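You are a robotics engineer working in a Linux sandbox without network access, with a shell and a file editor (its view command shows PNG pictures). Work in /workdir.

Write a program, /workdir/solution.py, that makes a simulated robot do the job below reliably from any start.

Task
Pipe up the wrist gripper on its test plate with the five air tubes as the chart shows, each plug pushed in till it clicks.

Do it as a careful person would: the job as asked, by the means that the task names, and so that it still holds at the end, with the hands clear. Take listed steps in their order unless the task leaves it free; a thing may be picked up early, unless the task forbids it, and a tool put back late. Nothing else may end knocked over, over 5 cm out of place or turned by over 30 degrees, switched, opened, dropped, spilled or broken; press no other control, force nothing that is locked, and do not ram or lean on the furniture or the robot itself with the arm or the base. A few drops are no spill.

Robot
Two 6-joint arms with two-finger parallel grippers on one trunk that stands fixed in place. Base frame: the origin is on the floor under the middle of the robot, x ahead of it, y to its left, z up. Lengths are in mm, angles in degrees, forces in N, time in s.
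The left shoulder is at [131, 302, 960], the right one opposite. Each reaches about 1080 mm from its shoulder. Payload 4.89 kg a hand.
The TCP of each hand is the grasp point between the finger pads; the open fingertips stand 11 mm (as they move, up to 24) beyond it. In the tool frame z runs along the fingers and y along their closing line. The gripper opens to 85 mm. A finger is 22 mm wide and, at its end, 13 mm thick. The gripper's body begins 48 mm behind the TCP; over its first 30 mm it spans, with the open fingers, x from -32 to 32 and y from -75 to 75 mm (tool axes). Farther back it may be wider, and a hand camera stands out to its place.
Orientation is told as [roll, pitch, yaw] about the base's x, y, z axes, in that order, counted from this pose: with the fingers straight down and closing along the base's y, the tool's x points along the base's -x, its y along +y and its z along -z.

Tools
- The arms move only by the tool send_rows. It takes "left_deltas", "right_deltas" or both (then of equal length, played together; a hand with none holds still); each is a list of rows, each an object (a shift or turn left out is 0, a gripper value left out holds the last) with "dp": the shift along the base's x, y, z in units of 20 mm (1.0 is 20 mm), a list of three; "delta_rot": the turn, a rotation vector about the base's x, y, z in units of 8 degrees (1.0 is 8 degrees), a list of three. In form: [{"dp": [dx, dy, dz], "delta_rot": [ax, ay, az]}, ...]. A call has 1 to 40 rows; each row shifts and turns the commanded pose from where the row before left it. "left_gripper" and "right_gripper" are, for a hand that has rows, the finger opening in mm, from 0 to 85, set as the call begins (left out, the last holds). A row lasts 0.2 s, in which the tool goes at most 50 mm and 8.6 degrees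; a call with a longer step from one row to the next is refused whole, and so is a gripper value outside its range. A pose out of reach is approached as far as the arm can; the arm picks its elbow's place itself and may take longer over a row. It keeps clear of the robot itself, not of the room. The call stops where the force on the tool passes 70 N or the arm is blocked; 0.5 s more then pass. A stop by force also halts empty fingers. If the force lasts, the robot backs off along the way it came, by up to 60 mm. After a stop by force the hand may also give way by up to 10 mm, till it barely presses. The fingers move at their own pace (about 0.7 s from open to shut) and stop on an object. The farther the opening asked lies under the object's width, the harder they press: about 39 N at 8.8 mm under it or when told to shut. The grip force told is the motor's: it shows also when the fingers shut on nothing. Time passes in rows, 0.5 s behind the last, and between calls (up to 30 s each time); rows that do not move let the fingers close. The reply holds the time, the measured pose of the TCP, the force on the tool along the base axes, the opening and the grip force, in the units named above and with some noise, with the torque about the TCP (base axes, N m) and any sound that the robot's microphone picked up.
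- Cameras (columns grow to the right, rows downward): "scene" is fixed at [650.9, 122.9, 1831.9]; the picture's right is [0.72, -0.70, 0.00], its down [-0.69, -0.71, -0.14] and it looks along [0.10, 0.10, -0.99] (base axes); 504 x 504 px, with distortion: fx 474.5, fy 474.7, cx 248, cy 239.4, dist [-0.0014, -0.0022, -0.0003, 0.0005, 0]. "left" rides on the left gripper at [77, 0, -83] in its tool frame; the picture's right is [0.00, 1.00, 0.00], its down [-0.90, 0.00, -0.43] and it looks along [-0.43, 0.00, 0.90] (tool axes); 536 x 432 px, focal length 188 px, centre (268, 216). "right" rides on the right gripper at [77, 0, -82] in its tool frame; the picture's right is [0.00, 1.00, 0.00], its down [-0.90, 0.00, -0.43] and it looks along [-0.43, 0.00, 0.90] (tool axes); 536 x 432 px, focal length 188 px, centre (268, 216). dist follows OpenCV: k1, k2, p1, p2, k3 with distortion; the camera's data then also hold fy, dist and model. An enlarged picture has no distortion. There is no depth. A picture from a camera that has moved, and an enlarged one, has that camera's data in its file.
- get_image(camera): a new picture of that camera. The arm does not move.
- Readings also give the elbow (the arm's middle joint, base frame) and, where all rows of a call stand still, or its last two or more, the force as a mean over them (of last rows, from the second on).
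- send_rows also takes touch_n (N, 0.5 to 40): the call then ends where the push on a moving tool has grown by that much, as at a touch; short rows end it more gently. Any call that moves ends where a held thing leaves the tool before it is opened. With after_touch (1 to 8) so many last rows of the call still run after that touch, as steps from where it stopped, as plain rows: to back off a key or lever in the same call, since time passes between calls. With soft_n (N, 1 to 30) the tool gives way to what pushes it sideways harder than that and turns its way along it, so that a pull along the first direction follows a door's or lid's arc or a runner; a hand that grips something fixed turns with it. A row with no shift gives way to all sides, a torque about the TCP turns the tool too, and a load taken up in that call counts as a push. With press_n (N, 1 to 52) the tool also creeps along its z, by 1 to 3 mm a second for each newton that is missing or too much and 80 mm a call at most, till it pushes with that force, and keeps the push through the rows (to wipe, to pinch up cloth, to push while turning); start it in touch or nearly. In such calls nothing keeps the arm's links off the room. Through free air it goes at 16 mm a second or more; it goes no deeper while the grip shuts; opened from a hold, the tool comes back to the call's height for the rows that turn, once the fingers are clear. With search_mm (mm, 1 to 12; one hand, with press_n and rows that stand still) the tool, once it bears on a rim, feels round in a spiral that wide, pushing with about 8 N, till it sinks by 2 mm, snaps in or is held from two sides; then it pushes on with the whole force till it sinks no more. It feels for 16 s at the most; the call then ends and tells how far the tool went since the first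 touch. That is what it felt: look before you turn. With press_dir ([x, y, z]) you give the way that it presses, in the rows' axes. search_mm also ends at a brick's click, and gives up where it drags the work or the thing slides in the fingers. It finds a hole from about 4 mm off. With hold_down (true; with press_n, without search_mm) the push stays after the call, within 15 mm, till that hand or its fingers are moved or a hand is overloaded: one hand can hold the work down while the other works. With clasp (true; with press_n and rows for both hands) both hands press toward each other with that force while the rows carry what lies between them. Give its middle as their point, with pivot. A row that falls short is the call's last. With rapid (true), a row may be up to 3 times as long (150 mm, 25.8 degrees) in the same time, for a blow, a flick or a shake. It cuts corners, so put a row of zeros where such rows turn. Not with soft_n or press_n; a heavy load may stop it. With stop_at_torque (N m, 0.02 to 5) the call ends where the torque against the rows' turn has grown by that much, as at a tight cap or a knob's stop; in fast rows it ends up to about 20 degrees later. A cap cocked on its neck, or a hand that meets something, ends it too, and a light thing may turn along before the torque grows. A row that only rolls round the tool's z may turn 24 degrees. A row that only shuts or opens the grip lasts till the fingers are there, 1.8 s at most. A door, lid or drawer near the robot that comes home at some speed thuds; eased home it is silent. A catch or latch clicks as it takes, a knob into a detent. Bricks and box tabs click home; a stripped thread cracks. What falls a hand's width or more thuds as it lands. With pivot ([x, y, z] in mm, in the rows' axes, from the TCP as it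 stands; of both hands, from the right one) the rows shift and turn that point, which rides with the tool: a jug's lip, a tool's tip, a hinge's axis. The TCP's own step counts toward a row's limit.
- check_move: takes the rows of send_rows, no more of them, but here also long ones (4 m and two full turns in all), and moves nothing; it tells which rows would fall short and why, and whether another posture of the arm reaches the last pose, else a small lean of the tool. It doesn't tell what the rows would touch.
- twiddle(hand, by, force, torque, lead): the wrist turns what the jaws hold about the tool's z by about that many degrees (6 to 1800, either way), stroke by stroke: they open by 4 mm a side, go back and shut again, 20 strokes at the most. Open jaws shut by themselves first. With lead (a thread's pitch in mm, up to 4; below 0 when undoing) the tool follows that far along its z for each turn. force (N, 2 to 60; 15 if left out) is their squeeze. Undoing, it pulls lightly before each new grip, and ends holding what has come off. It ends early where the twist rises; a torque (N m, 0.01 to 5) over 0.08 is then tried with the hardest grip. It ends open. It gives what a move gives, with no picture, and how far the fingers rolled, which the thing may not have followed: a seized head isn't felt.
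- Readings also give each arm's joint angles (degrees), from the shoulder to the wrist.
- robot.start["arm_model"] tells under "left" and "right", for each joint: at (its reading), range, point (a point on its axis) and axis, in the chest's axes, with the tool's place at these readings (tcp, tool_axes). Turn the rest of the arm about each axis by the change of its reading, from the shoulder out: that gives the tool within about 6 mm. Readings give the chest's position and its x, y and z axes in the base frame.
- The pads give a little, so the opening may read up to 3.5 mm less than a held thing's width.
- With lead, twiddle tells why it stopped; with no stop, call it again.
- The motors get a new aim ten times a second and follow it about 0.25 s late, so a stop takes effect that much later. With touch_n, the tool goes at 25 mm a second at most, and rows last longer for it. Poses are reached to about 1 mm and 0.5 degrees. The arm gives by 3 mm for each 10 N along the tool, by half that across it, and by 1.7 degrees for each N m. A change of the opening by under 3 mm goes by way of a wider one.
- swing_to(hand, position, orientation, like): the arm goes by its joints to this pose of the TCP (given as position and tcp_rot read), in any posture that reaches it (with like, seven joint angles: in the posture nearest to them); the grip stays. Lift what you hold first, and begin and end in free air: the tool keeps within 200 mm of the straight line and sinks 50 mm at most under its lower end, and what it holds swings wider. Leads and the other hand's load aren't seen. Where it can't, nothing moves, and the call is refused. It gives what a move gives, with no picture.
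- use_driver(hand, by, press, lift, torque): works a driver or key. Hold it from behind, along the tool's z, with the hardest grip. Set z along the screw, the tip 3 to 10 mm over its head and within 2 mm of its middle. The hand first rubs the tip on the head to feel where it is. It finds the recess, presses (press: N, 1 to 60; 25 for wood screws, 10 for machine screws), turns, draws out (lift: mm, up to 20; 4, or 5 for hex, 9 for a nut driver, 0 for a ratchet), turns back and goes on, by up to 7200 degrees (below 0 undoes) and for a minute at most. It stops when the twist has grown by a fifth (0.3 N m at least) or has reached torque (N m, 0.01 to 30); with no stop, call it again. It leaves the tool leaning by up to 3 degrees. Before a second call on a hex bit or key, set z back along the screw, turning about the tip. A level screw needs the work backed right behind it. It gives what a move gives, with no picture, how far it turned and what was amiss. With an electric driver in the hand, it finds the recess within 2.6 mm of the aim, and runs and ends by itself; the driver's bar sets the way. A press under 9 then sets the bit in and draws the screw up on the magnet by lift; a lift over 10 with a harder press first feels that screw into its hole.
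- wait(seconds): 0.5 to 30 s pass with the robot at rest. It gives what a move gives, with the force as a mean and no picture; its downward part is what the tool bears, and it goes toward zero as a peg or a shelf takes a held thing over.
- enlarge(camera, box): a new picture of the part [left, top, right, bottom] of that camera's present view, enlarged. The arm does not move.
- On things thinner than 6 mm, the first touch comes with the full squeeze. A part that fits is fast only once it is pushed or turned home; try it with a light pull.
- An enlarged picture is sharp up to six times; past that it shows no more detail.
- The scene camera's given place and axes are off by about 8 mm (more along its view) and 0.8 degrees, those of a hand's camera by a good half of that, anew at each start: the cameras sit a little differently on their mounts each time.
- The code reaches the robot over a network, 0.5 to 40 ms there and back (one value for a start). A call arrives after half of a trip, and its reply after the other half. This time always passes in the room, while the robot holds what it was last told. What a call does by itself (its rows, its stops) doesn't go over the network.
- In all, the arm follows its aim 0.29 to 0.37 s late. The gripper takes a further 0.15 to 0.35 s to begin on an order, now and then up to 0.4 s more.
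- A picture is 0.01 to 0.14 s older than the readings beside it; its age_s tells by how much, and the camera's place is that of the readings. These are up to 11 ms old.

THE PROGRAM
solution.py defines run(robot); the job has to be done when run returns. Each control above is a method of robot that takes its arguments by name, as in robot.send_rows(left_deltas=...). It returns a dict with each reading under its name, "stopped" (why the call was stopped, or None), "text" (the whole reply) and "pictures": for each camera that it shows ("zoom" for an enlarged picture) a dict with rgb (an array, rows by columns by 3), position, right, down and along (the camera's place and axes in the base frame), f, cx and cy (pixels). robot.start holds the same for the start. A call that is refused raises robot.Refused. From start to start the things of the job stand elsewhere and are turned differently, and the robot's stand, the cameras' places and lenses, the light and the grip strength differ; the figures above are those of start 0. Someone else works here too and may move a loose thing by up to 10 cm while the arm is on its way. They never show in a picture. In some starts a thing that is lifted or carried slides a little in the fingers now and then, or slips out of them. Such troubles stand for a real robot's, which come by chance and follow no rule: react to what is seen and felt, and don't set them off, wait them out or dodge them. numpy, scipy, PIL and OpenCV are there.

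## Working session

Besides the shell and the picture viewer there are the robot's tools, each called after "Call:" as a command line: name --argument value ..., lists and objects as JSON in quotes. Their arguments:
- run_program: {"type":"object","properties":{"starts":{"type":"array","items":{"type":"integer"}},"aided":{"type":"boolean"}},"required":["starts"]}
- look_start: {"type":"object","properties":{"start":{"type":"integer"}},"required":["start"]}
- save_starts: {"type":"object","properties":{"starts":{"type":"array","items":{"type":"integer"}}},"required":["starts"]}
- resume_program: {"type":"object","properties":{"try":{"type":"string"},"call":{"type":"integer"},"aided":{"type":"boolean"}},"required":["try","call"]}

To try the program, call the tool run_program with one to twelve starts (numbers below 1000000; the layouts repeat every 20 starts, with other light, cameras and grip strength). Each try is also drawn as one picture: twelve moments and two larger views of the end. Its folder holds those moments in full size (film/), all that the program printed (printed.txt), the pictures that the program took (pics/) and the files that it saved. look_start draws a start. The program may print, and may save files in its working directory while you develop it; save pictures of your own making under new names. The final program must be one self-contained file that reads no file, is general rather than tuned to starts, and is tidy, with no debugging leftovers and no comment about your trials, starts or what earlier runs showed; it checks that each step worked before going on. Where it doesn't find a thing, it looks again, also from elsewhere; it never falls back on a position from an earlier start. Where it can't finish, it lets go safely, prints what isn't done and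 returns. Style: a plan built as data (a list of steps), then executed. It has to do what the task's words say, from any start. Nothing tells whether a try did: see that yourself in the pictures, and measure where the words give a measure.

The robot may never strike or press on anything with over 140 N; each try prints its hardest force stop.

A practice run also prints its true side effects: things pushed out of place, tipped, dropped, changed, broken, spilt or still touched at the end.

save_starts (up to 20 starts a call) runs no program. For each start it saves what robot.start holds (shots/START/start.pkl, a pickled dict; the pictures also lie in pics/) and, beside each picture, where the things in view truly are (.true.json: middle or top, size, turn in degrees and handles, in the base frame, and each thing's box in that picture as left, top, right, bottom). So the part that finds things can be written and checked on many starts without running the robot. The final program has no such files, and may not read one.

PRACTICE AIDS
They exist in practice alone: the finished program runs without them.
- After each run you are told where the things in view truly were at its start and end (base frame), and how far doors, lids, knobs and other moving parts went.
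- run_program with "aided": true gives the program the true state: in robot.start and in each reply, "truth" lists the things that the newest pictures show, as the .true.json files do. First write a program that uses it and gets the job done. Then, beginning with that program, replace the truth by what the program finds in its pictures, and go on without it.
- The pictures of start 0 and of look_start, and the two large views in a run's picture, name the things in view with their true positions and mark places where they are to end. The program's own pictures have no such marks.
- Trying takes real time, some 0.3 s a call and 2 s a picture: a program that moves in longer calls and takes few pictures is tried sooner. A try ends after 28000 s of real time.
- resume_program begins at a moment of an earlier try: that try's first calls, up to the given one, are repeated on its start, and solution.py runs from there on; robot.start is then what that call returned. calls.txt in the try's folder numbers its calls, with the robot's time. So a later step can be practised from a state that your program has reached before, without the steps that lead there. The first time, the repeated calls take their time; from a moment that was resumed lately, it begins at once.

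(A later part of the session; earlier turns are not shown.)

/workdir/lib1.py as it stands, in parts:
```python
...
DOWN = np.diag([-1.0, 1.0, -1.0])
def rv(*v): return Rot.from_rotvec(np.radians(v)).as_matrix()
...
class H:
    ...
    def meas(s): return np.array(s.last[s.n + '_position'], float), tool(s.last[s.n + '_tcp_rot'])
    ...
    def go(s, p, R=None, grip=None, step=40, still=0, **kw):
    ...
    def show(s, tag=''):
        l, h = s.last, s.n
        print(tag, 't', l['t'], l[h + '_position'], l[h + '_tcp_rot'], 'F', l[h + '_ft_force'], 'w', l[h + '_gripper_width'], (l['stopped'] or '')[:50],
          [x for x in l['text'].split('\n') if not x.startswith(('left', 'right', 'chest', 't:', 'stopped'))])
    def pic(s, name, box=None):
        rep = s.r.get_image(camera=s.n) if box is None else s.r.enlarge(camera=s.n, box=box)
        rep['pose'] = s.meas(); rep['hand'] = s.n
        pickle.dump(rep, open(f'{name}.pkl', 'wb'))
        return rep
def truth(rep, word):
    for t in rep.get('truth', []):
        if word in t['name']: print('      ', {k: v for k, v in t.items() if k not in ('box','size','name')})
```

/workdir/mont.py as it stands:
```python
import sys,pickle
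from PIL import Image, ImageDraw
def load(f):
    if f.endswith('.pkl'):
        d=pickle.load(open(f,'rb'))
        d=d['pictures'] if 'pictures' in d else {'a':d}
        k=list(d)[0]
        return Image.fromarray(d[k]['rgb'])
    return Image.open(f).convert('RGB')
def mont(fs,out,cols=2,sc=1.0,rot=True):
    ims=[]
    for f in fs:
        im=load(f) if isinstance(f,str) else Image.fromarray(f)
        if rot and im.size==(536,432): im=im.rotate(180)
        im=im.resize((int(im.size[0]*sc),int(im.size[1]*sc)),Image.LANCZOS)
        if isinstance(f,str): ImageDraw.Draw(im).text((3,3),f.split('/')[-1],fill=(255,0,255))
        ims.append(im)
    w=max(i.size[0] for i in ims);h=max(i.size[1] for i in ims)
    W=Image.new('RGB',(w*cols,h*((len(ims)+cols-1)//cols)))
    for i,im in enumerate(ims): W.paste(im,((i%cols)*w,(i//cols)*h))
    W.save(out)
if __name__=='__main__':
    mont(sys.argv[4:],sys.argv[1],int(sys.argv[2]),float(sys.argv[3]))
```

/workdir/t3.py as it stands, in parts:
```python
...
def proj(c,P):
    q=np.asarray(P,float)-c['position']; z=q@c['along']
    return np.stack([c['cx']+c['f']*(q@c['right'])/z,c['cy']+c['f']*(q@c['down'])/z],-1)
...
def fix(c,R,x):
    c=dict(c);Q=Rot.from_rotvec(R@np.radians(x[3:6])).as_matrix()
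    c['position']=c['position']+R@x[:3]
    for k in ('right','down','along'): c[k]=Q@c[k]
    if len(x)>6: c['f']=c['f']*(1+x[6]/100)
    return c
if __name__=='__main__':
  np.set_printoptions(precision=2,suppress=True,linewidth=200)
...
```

View /workdir/v/a.png

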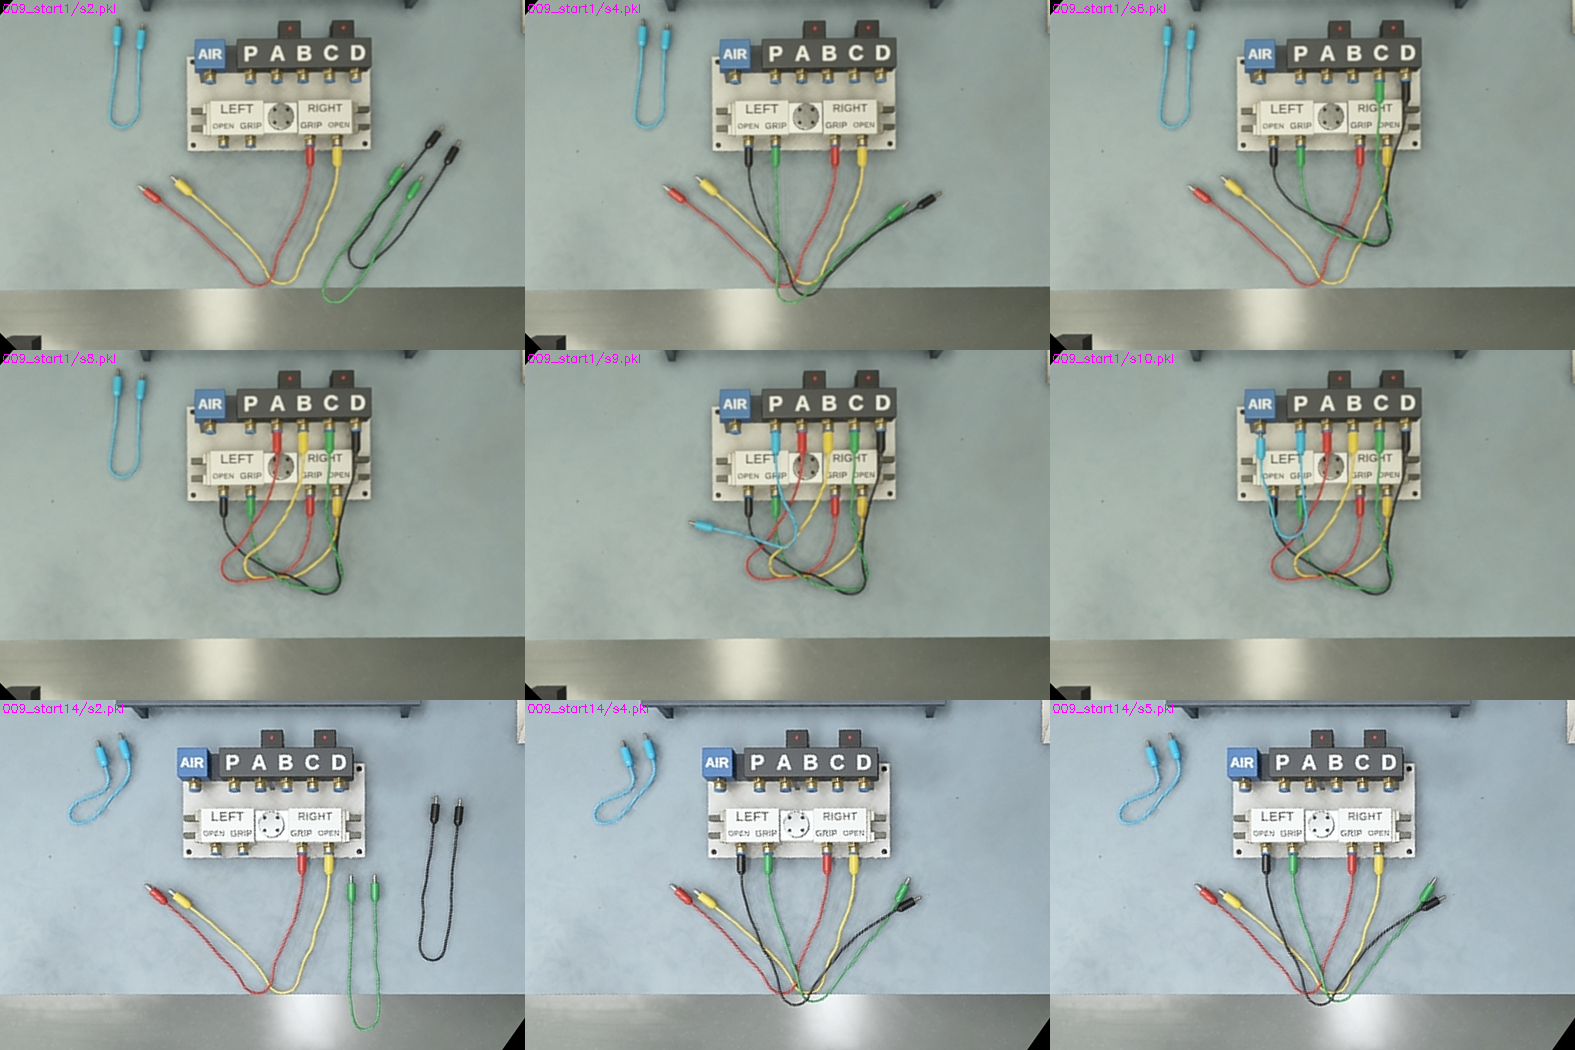

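```bash
cd /workdir; cat lib1.py > solution.py; cat >> solution.py <<'EOF'
def run(robot):
    h = H(robot, 'left'); r = H(robot, 'right')
    Ro = rv(0, 0, 90) @ rv(0, -55, 0) @ DOWN
    r.go([650, -250, 1050], rv(0, 0, 45) @ rv(0, -20, 0) @ DOWN); r.show()
    r.go([800, -200, 930], Ro, still=3); r.show()
    a = np.radians(25.5)
    def snap(name, P, zoom):
        p, R = r.meas(); q = R.T @ (np.array(P) - p) - [77, 0, -83]
        z = q @ [-np.sin(a), 0, np.cos(a)]; u = 268 + 187.6 * q[1] / z; v = 216 + 187.6 * (q @ [-np.cos(a), 0, -np.sin(a)]) / z
        rep = robot.enlarge(camera='right', box=[int(u - 268 / zoom), int(v - 216 / zoom), int(u + 268 / zoom), int(v + 216 / zoom)])
        rep['pose'] = r.meas(); rep['left'] = h.meas(); pickle.dump(rep, open(name + '.pkl', 'wb'))
    r.pic('all0')
    snap('plate', [890, 60, 800], 2.5)
    h.go([780, 200, 860], DOWN, grip=24, still=3); h.show()
    snap('side24', [760, 200, 920], 3)
    h.go(h.p, rv(0, 0, -90) @ DOWN, still=3); snap('front24', [780, 200, 920], 3)
    h.go([833, 368, 860], rv(0, 0, -22) @ DOWN); 
    h.go([826.5, 370.6, 775], still=1); h.go([826.5, 370.6, 765.5], step=3); h.go(h.p, grip=0, still=4)
    h.go(h.p + [0, 0, 70], step=20); h.go([760, 300, 830], DOWN, step=25); h.go([775, 92, 825], step=25, still=3); h.show()
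    snap('held', [780, 92, 810], 6)
    truth(h.pic('own', [201, 230, 335, 338]), 'yellow tube plug')
    r.pic('all1')
    h.go(h.p + [0, 0, -55], step=10); h.go(h.p, grip=24, still=3); h.go(h.p + [0, 0, 100], still=2)
    snap('lying', [782, 92, 747], 6)
EOF
```

```text
(no output)
```

Call:
run_program --starts '[0]' --aided true

```text
start 0: the program ran to its end; ended at 31 s after 22 calls; force stops 0; side effects: none; picture: runs/010_start0/film.png
truly, at the start (base frame, mm): blue air tube middle [731.0, 520.0, 743.0]; blue tube plug middle [818.0, 548.0, 747.0], turned -84.0 degrees; blue tube plug middle [822.0, 510.0, 747.0], turned -84.0 degrees; red air tube middle [863.0, 475.0, 743.0]; red tube plug middle [988.0, 495.0, 747.0], turned -90.0 degrees; red tube plug middle [988.0, 457.0, 747.0], turned -90.0 degrees; yellow air tube middle [725.0, 432.0, 743.0]; yellow tube plug middle [847.0, 403.0, 747.0], turned -112.0 degrees; yellow tube plug middle [833.0, 368.0, 747.0], turned -112.0 degrees; green air tube middle [860.0, -14.0, 745.0]; green tube plug middle [981.0, 20.0, 747.0], turned -87.0 degrees; green tube plug middle [995.0, -23.0, 747.0], turned -87.0 degrees; black air tube middle [878.0, -55.0, 744.0]; black tube plug middle [1011.0, -96.0, 747.0], turned -114.0 degrees; black tube plug middle [986.0, -129.0, 747.0], turned -109.0 degrees; knurled collet nut middle [680.0, 704.0, 753.0], turned 180.0 degrees
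truly, at the end (base frame, mm): blue air tube middle [731.0, 520.0, 743.0]; blue tube plug middle [818.0, 548.0, 747.0], turned -84.0 degrees; blue tube plug middle [822.0, 510.0, 747.0], turned -84.0 degrees; red air tube middle [863.0, 475.0, 743.0]; red tube plug middle [988.0, 495.0, 747.0], turned -90.0 degrees; red tube plug middle [988.0, 457.0, 747.0], turned -90.0 degrees; yellow air tube middle [683.0, 206.0, 743.0]; yellow tube plug middle [789.0, 331.0, 747.0], turned -45.0 degrees; yellow tube plug middle [785.0, 89.0, 747.0], turned -119.0 degrees; green air tube middle [860.0, -14.0, 745.0]; green tube plug middle [981.0, 20.0, 747.0], turned -87.0 degrees; green tube plug middle [995.0, -23.0, 747.0], turned -87.0 degrees; black air tube middle [878.0, -55.0, 744.0]; black tube plug middle [1011.0, -96.0, 747.0], turned -114.0 degrees; black tube plug middle [986.0, -129.0, 747.0], turned -109.0 degrees; white element middle [725.0, -265.0, 776.0], turned -90.0 degrees
 t 2.2 [649.5, -250.5, 1050.1] [-0.1, -20.0, 45.0] F [0.5, -0.5, -0.4] w 85.2  []
 t 5.0 [800.5, -200.4, 930.3] [0.0, -55.0, 89.8] F [-0.5, -0.6, -0.2] w 85.2  []
 t 8.9 [780.6, 199.3, 860.3] [0.0, 0.2, 0.0] F [-0.2, 0.1, -0.5] w 23.7  []
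 t 26.1 [775.0, 93.0, 825.9] [-0.2, 0.2, -0.1] F [0.3, 0.1, -0.8] w 13.9  []
       {'centre': [789.0, 334.0, 747.0], 'yaw': -44.0, 'tilt': 90, 'foot_top_z': [739.0, 755.0]}
       {'centre': [782.0, 93.0, 806.0], 'yaw': -90.0, 'tilt': 90, 'foot_top_z': [799.0, 813.0]}
```

```bash
cd /workdir; cat > t7.py <<'EOF'
from t3 import *
from mont import mont
a=np.radians(25.5)
def cam(d,x):
    c=list(d['pictures'].values())[0];p,R=d['pose']
    c2=dict(c,position=p+R@[77,0,-82.5],right=R@[0,1,0],down=R@[-np.cos(a),0,-np.sin(a)],along=R@[-np.sin(a),0,np.cos(a)])
    return fix(c2,R,np.array(x))
def grid(c,O,ex,ey,xr,yr,res,step):
    X,Y=np.meshgrid(np.arange(*xr,res),np.arange(*yr,res))
    uv=proj(c,O+X[...,None]*ex+Y[...,None]*ey).astype(np.float32)
    im=cv2.remap(c['rgb'],uv[...,0],uv[...,1],cv2.INTER_CUBIC)
    im=(255*(im/255.)**0.7).astype(np.uint8);g=im.copy()
    for x in range(int(np.ceil(xr[0]/step)*step),xr[1],step):
        u=int(round((x-xr[0])/res));cv2.line(g,(u,0),(u,2000),(255,0,255),1);cv2.putText(im,str(x),(u,10),0,0.33,(255,0,255))
    for y in range(int(np.ceil(yr[0]/step)*step),yr[1],step):
        u=int(round((y-yr[0])/res));cv2.line(g,(0,u),(2000,u),(255,0,255),1);cv2.putText(im,str(y),(0,u),0,0.33,(255,0,255))
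    return (im*0.7+g*0.3).astype(np.uint8)
XR=[6.35,-1.44,-9.74,0.03,-0.1,0.13];XL=[-0.55,-1.6,7.41,-0.42,0.13,-0.22]
if __name__=='__main__':
    L=lambda n:pickle.load(open(f'runs/010_start0/{n}.pkl','rb'))
    ims=[]
    d=L('side24');p,R=d['left'];ims.append(grid(cam(d,XR),p,-R[:,0],R[:,2],(-140,70),(-170,40),0.42,20))
    d=L('front24');p,R=d['left'];ims.append(grid(cam(d,XR),p,R[:,1],R[:,2],(-105,105),(-170,40),0.42,20))
    d=L('held');p,R=d['left'];ims.append(grid(cam(d,XR),p,-R[:,0],R[:,2],(-35,40),(-25,50),0.15,5))
    d=L('plate');ims.append(grid(cam(d,XR),np.array([816,57,740.]),np.array([1,0,0]),np.array([0,0,-1]),(-20,190),(-170,40),0.42,20))
    d=pickle.load(open('runs/006_start0/left6.pkl','rb'));ims.append(grid(cam(d,XL),np.array([920,180,740.]),np.array([0,-1,0]),np.array([0,0,-1]),(-160,160),(-170,40),0.64,20))
    d=pickle.load(open('runs/006_start0/left0.pkl','rb'));ims.append(grid(cam(d,XL),np.array([816,180,750.]),np.array([0,-1,0]),np.array([-1,0,0]),(-170,170),(-240,40),0.68,20))
    mont(ims,'v/a.png',3,1)
EOF
python3 t7.py
```

```text
(no output)
```

View /workdir/v/a.png

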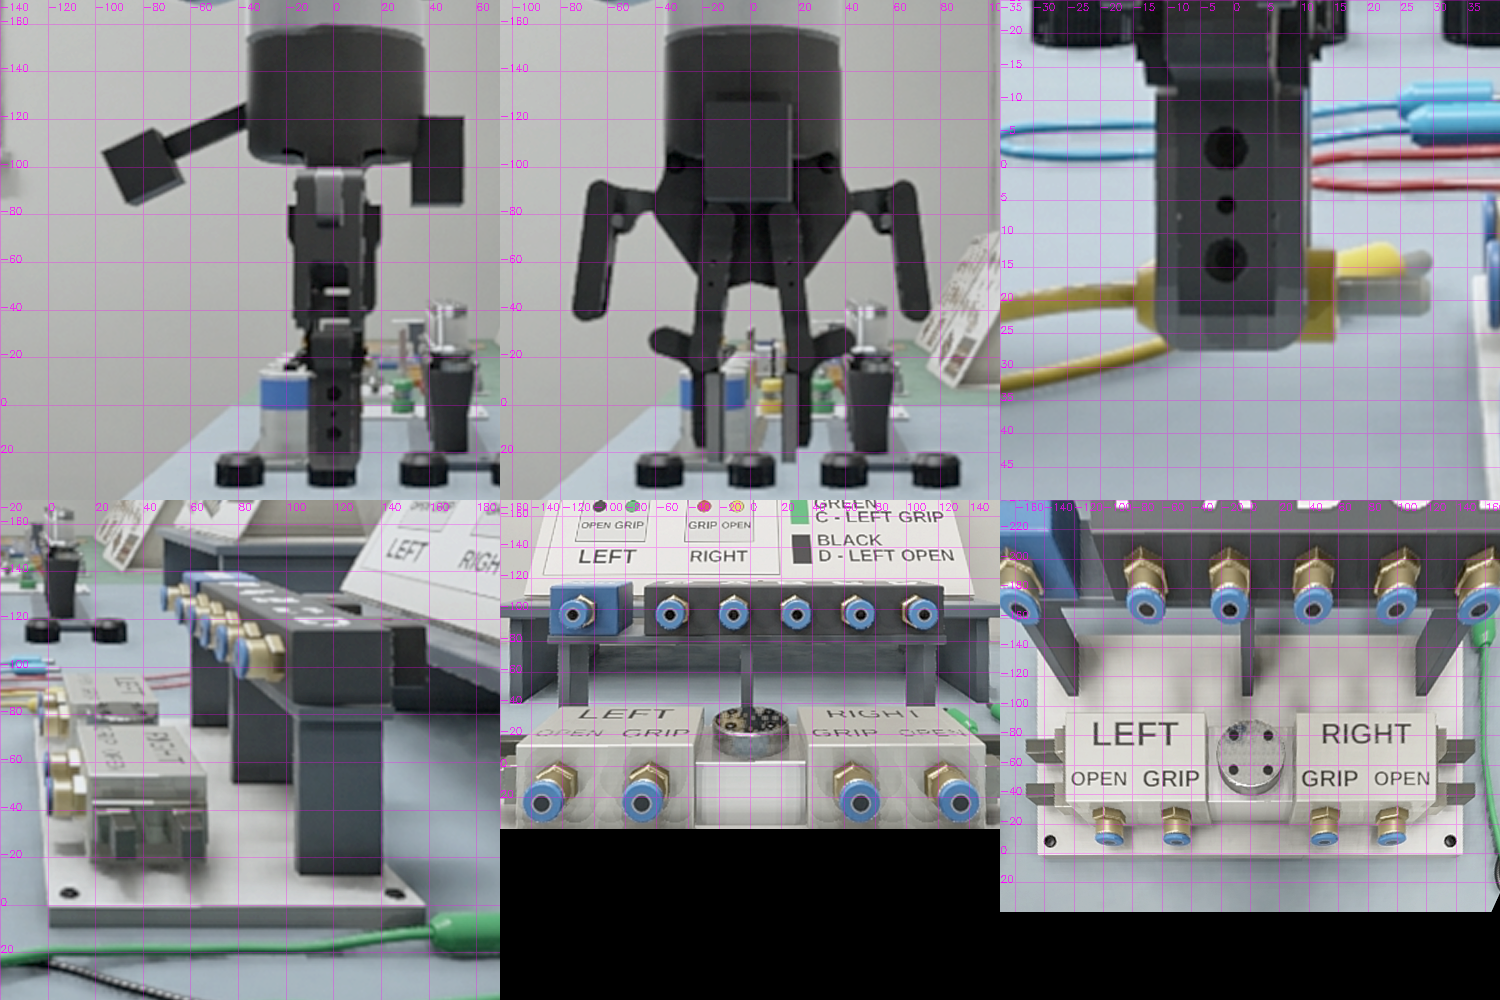

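```bash
cd /workdir; cat > t8.py <<'EOF'
from t3 import *
import json
np.set_printoptions(precision=2,suppress=True,linewidth=200)
D={}
T=[]
for s in range(20):
    d=pickle.load(open(f'shots/{s}/start.pkl','rb'))
    t=json.load(open(f'shots/{s}/pics/000_scene.true.json'))['things']
    for cam in ('scene','left','right'):
        c=d['pictures'][cam];im=c['rgb'].astype(np.float32)
        X,Y=np.meshgrid(np.arange(620,800,5.),np.arange(-100,560,5.))
        uv=proj(c,np.stack([X,Y,X*0+740],-1)).reshape(-1,2).round().astype(int)
        ok=(uv>=0).all(1)&(uv[:,0]<im.shape[1])&(uv[:,1]<im.shape[0])
        px=im[uv[ok,1],uv[ok,0]];px=px[px.sum(1)>200]
        bg=np.median(px,0);T.append(bg)
        L=np.log((im+8)/(bg+8))
        feats=dict(red=L[...,0]-L[...,1],yellow=(L[...,0]+L[...,1])/2-L[...,2],green=L[...,1]-np.maximum(L[...,0],L[...,2]),blue=L[...,2]-L[...,0],black=-L.mean(2))
        for x in t:
            if 'plug' in x['name']:
                col=x['name'].split()[0]
                if cam!='scene' and (col=='black' or (cam=='left')!=(x['centre'][1]>200)): continue
                u,v=proj(c,x['centre']).round().astype(int)
                r=9 if cam=='scene' else 5
                f=cv2.blur(feats[col],(3,3))[v-r:v+r,u-r:u+r];i,j=np.unravel_index(f.argmax(),f.shape)
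                if f.max()<0.15: continue
                D.setdefault(col,[]).append(cv2.blur(L,(3,3))[v-r+i,u-r+j])
T=np.array(T);print('table',T.min(0),np.median(T,0),T.max(0),'R/G',np.percentile(np.log(T[:,0]/T[:,1]),[0,50,100]),'B/G',np.percentile(np.log(T[:,2]/T[:,1]),[0,50,100]))
for k,v in D.items():
    v=np.array(v);f=np.c_[v[:,0]-v[:,1],v[:,2]-v[:,1],v.max(1)]
    print(k,len(v),'R-G',np.percentile(f[:,0],[3,50,97]),'B-G',np.percentile(f[:,1],[3,50,97]),'max',np.percentile(f[:,2],[3,50,97]))
# samples in close views
def show(f,pts):
    c=list(pickle.load(open(f,'rb'))['pictures'].values())[0];im=cv2.blur(c['rgb'][::-1,::-1].astype(np.float32),(3,3))
    bg=im[pts['table'][1],pts['table'][0]]
    for k,(u,v) in pts.items():
        L=np.log((im[v,u]+8)/(bg+8));print('  ',k,im[v,u].round(),np.array([L[0]-L[1],L[2]-L[1],L.max()]))
show('runs/002_start0/z1.pkl',{'table':(300,380),'AIR':(95,30),'ring':(205,134),'brass':(215,120),'plate':(240,165),'manifold':(250,100),'yellow':(15,295),'stem':(40,255),'finger':(100,15)})
show('runs/003_start0/a1.pkl',{'table':(260,100),'shadow':(215,380),'yellow':(262,300),'yedge':(228,330),'stem':(264,220),'pad':(110,270),'padrefl':(160,330)})
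EOF
python3 t8.py
```

```text
table [116. 127. 132.] [164.5 182.  190. ] [214. 219. 220.] R/G [-0.16 -0.1   0.08] B/G [-0.04  0.04  0.1 ]
blue 79 R-G [-0.72 -0.63 -0.51] B-G [0.06 0.13 0.18] max [-0.09  0.11  0.2 ]
red 80 R-G [0.8  0.98 1.08] B-G [-0.13 -0.1  -0.06] max [-0.07  0.11  0.23]
yellow 80 R-G [0.03 0.16 0.2 ] B-G [-0.94 -0.77 -0.57] max [0.17 0.32 0.39]
green 80 R-G [-0.7  -0.63 -0.46] B-G [-0.54 -0.49 -0.36] max [-0.31 -0.16 -0.03]
black 40 R-G [-0.04  0.02  0.11] B-G [-0.08 -0.01  0.02] max [-1.52 -1.35 -1.08]
   table [152. 163. 170.] [0. 0. 0.]
   AIR [109. 110. 111.] [ 0.06 -0.04 -0.31]
   ring [ 70.  99. 136.] [-0.24  0.26 -0.21]
   brass [165. 148. 104.] [ 0.17 -0.37  0.08]
   plate [137. 134. 126.] [ 0.09 -0.1  -0.09]
   manifold [38. 40. 41.] [ 0.02 -0.03 -1.24]
   yellow [165. 139.  43.] [ 0.24 -1.1   0.08]
   stem [101. 101.  93.] [ 0.07 -0.11 -0.38]
   finger [34. 34. 32.] [ 0.07 -0.09 -1.34]
   table [132. 145. 151.] [0. 0. 0.]
   shadow [78. 84. 80.] [ 0.02 -0.08 -0.49]
   yellow [187. 157.  57.] [ 0.26 -0.96  0.34]
   yedge [186. 158.  63.] [ 0.25 -0.88  0.33]
   stem [156. 154. 141.] [ 0.11 -0.12  0.16]
   pad [124. 125. 124.] [ 0.08 -0.05 -0.06]
   padrefl [92. 78. 45.] [ 0.25 -0.52 -0.33]
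```

```bash
cd /workdir; ls; echo; cat lib1.py; echo ------; cat t6.py; echo ------; cat t3.py; echo -----; cat t5.py; nproc; free -g
```

```text
lib0.py
lib1.py
mont.py
pics
runs
shots
solution.py
start0
t1.py
t2.py
t3.py
t4.py
t5.py
t6.py
t7.py
t8.py
top.py
v

import numpy as np, pickle
from scipy.spatial.transform import Rotation as Rot
DOWN = np.diag([-1.0, 1.0, -1.0])
def rv(*v): return Rot.from_rotvec(np.radians(v)).as_matrix()
def tool(r): return Rot.from_euler('xyz', r, degrees=True).as_matrix() @ DOWN
class H:
    def __init__(s, robot, name):
        s.r = robot; s.n = name; s.last = robot.start; s.sync()
    def meas(s): return np.array(s.last[s.n + '_position'], float), tool(s.last[s.n + '_tcp_rot'])
    def sync(s): s.p, s.R = s.meas()
    def go(s, p, R=None, grip=None, step=40, still=0, **kw):
        R = s.R if R is None else R
        d = np.array(p, float) - s.p
        w = np.degrees(Rot.from_matrix(R @ s.R.T).as_rotvec())
        n = int(max(1, np.ceil(np.linalg.norm(d) / step), np.ceil(np.linalg.norm(w) / 8)))
        a = {s.n + '_deltas': [{'dp': list(d / n / 20), 'delta_rot': list(w / n / 8)}] * n + [{}] * still}
        if grip is not None: a[s.n + '_gripper'] = grip
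        s.last = s.r.send_rows(**a, **kw)
        s.p, s.R = np.array(p, float), R
        if s.last['stopped']: s.sync()
        return s.last
    def show(s, tag=''):
        l, h = s.last, s.n
        print(tag, 't', l['t'], l[h + '_position'], l[h + '_tcp_rot'], 'F', l[h + '_ft_force'], 'w', l[h + '_gripper_width'], (l['stopped'] or '')[:50],
          [x for x in l['text'].split('\n') if not x.startswith(('left', 'right', 'chest', 't:', 'stopped'))])
    def pic(s, name, box=None):
        rep = s.r.get_image(camera=s.n) if box is None else s.r.enlarge(camera=s.n, box=box)
        rep['pose'] = s.meas(); rep['hand'] = s.n
        pickle.dump(rep, open(f'{name}.pkl', 'wb'))
        return rep
def truth(rep, word):
    for t in rep.get('truth', []):
        if word in t['name']: print('      ', {k: v for k, v in t.items() if k not in ('box','size','name')})
------
import pickle,numpy as np,cv2
from lib1 import *
from t3 import proj
d=pickle.load(open('shots/0/start.pkl','rb'))
class Chain:
    def __init__(s,m,chest):
        j=[i for i,a in enumerate(m['axis']) if any(a)]
        s.at=np.array(m['at'])[j];s.pt=np.array(m['point'])[j]+chest;s.ax=np.array(m['axis'])[j];s.rng=np.array(m['range'])[j]
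        s.p=np.array(m['tcp'])+chest;s.R=np.array(m['tool_axes']).T
    def fk(s,q):
        R=np.eye(3);t=np.zeros(3);P=[];A=[]
        for Q,p,a in zip(Rot.from_rotvec(s.ax*np.radians(q-s.at)[:,None]).as_matrix(),s.pt,s.ax):
            P.append(R@p+t);A.append(R@a);t=t+R@(p-Q@p);R=R@Q
        return R@s.p+t,R@s.R,np.array(P),np.array(A)
    def ik(s,p,R):
        q=s.at.copy()
        for i in range(60):
            p0,R0,P,A=s.fk(q)
            e=np.r_[p-p0,300*Rot.from_matrix(R@R0.T).as_rotvec()]
            if np.linalg.norm(e)<0.5: return q
            J=np.r_[np.cross(A,p0-P).T,300*A.T]
            dq=np.degrees(J.T@np.linalg.solve(J@J.T+100*np.eye(6),e))
            q=np.clip(q+dq*min(1,15/abs(dq).max()),s.rng[:,0],s.rng[:,1])
        return None
if __name__=='__main__':
  ch={h:Chain(d['arm_model'][h],np.array(d['chest position'])) for h in ('left','right')}
  def mint(h,p,yaw):
    for t in (0,10,15,20,25,30,35,40,50):
        R=rv(0,0,yaw)@rv(0,-t,0)@DOWN
        q=ch[h].ik(np.array(p)-18*R[:,2],R)
        if q is not None and q[2]>15: return t
    return -1
  for h in ch:
    print(h,'ports',[mint(h,[801,y,773],0) for y in (268,226,134,92)],[mint(h,[885,y,840],0) for y in (286,228,190,152,114,76)])
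    for yaw in (-35,0,35):
        print(' yaw',yaw)
        for y in ((580,450,330,150,0,-150) if h=='left' else (150,0,-150)):
            print('   y',y,[mint(h,[x,y,747],yaw) for x in (750,800,850,900,950,1000,1030)])
  acc=0
  for s in range(20):
    c=pickle.load(open(f'shots/{s}/start.pkl','rb'))['pictures']['scene']
    X,Y=np.meshgrid(np.arange(1250,550,-1.),np.arange(800,-450,-1.),indexing='ij')
    uv=proj(c,np.stack([X,Y,X*0+745],-1)).astype(np.float32)
    im=cv2.remap(c['rgb'],uv[...,0],uv[...,1],cv2.INTER_LINEAR,borderMode=cv2.BORDER_REPLICATE)
    acc=acc+im.astype(float)/20
  acc=acc.astype(np.uint8)
  for x in range(600,1250,100): cv2.line(acc,(0,1250-x),(1250,1250-x),(255,0,255),1);cv2.putText(acc,str(x),(0,1250-x),0,0.4,(255,0,255))
  for y in range(-400,800,100): cv2.line(acc,(800-y,0),(800-y,700),(255,0,255),1);cv2.putText(acc,str(y),(800-y,690),0,0.4,(255,0,255))
  cv2.imwrite('v/a.png',acc[...,::-1])
------
import pickle,numpy as np,cv2,sys
from scipy.optimize import least_squares
from scipy.spatial.transform import Rotation as Rot
from lib1 import *
def proj(c,P):
    q=np.asarray(P,float)-c['position']; z=q@c['along']
    return np.stack([c['cx']+c['f']*(q@c['right'])/z,c['cy']+c['f']*(q@c['down'])/z],-1)
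def patch(c,O,a,b,half,res):
    g=np.arange(-half,half+res/2,res)
    P=O+g[None,:,None]*a+g[:,None,None]*b
    uv=proj(c,P).astype(np.float32)
    return cv2.remap(c['rgb'].astype(np.float32),uv[...,0],uv[...,1],cv2.INTER_CUBIC,borderMode=cv2.BORDER_REPLICATE)
res=0.25
g=np.arange(-7,7.01,res);r=np.hypot(g[None],g[:,None])
T=cv2.GaussianBlur((r>4.2).astype(np.float32),(0,0),2);M=(r<6.8).astype(np.float32)
def ring(c,P,half=14):
    a,b=np.array([0,1.,0]),np.array([0,0,1.])
    im=patch(c,P,a,b,half+7,res)
    bl=(im[...,2]-im[...,0])
    s=cv2.matchTemplate(bl,T,cv2.TM_CCOEFF_NORMED,mask=M);s=np.nan_to_num(s,nan=0,posinf=0,neginf=0)
    i,j=np.unravel_index(s.argmax(),s.shape)
    if min(i,j)<1 or max(i,j)>len(s)-2: return None,0
    di=(s[i-1,j]-s[i+1,j])/(2*(s[i-1,j]-2*s[i,j]+s[i+1,j]));dj=(s[i,j-1]-s[i,j+1])/(2*(s[i,j-1]-2*s[i,j]+s[i,j+1]))
    return proj(c,P+a*((j+dj)*res-half)+b*((i+di)*res-half)),s[i,j]
P0=np.array([[816,269,774],[816,227,774],[816,134,774],[816,92,774]]+[[900,y,842] for y in (286,228,190,152,114,76)],float)
def fix(c,R,x):
    c=dict(c);Q=Rot.from_rotvec(R@np.radians(x[3:6])).as_matrix()
    c['position']=c['position']+R@x[:3]
    for k in ('right','down','along'): c[k]=Q@c[k]
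    if len(x)>6: c['f']=c['f']*(1+x[6]/100)
    return c
if __name__=='__main__':
  np.set_printoptions(precision=2,suppress=True,linewidth=200)
  for s in (0,8,19):
    obs=[]
    for hi,h in enumerate(('left','right')):
        for k in range(7):
            d=pickle.load(open(f'runs/006_start{s}/{h}{k}.pkl','rb'));c=d['pictures']['zoom']
            if k==0: continue
            for i,P in enumerate(P0):
                uv,sc=ring(c,P)
                if sc>0.8: obs.append((hi,c,d['pose'][1],i,uv,sc,k))
    def f(x): return np.concatenate([proj(fix(c,R,x[30+7*hi:37+7*hi]),x[3*i:3*i+3])-uv for hi,c,R,i,uv,sc,k in obs])
    o=least_squares(f,np.r_[P0.ravel(),np.zeros(14)],loss='soft_l1',f_scale=0.3)
    e=f(o.x).reshape(-1,2)
    print(s,len(obs),'rms',np.sqrt((e**2).mean()),'max',abs(e).max(),'minscore',min(x[5] for x in obs));print(o.x[:30].reshape(-1,3).T);print(o.x[30:].reshape(2,7))
-----
from t3 import *
np.set_printoptions(precision=2,suppress=True,linewidth=200)
Q=np.array([[0,88,0],[0,46,0],[0,-46,0],[0,-88,0]]+[[84,y,67] for y in (106,48,10,-28,-66,-104)],float)
a=np.radians(25.5)
for s in (0,8,19):
  for h in ('left','right'):
    obs=[];ds=[]
    for k in range(7):
        d=pickle.load(open(f'runs/006_start{s}/{h}{k}.pkl','rb'));c=d['pictures']['zoom']
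        p,R=d['pose'];ds.append((p,R,c))
        c2=dict(c,position=p+R@[77,0,-82.5],right=R@[0,1,0],down=R@[-np.cos(a),0,-np.sin(a)],along=R@[-np.sin(a),0,np.cos(a)])
        for i,P in enumerate(P0):
            uv,sc=ring(c,P)
            if sc>0.8 and not (k==0 and i<4): obs.append((c2,R,i,uv,sc,k))
    def f(x):
        W=Q@rv(0,0,x[3]).T+x[:3]
        return np.concatenate([proj(fix(c,R,x[4:10]),W[i])-uv for c,R,i,uv,sc,k in obs])
    o=least_squares(f,np.r_[816,180,773,0,np.zeros(6)],loss='soft_l1',f_scale=0.3)
    e=f(o.x).reshape(-1,2)
    print(s,h,len(obs),'rms %.2f'%np.sqrt((e**2).mean()),o.x)
    def g(x):
        G=rv(*x[3:6]);out=[]
        for p,R,c in ds:
            A=np.c_[c['right'],c['down'],c['along']]
            M=rv(*x[9:12])@np.array([[0,1,0],[-np.cos(a),0,-np.sin(a)],[-np.sin(a),0,np.cos(a)]]).T
            out+=[G@(p+R@x[6:9]-[0,0,960])+[0,0,960]+x[:3]-c['position'],(G@R@M-A).ravel()*100]
        return np.concatenate(out)
    o=least_squares(g,np.zeros(12));print('     G,M',o.x,'rms',np.sqrt((o.fun**2).mean()))
2
               total        used        free      shared  buff/cache   available
Mem:               3           0           3           0           0           3
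Swap:              0           0           0
```

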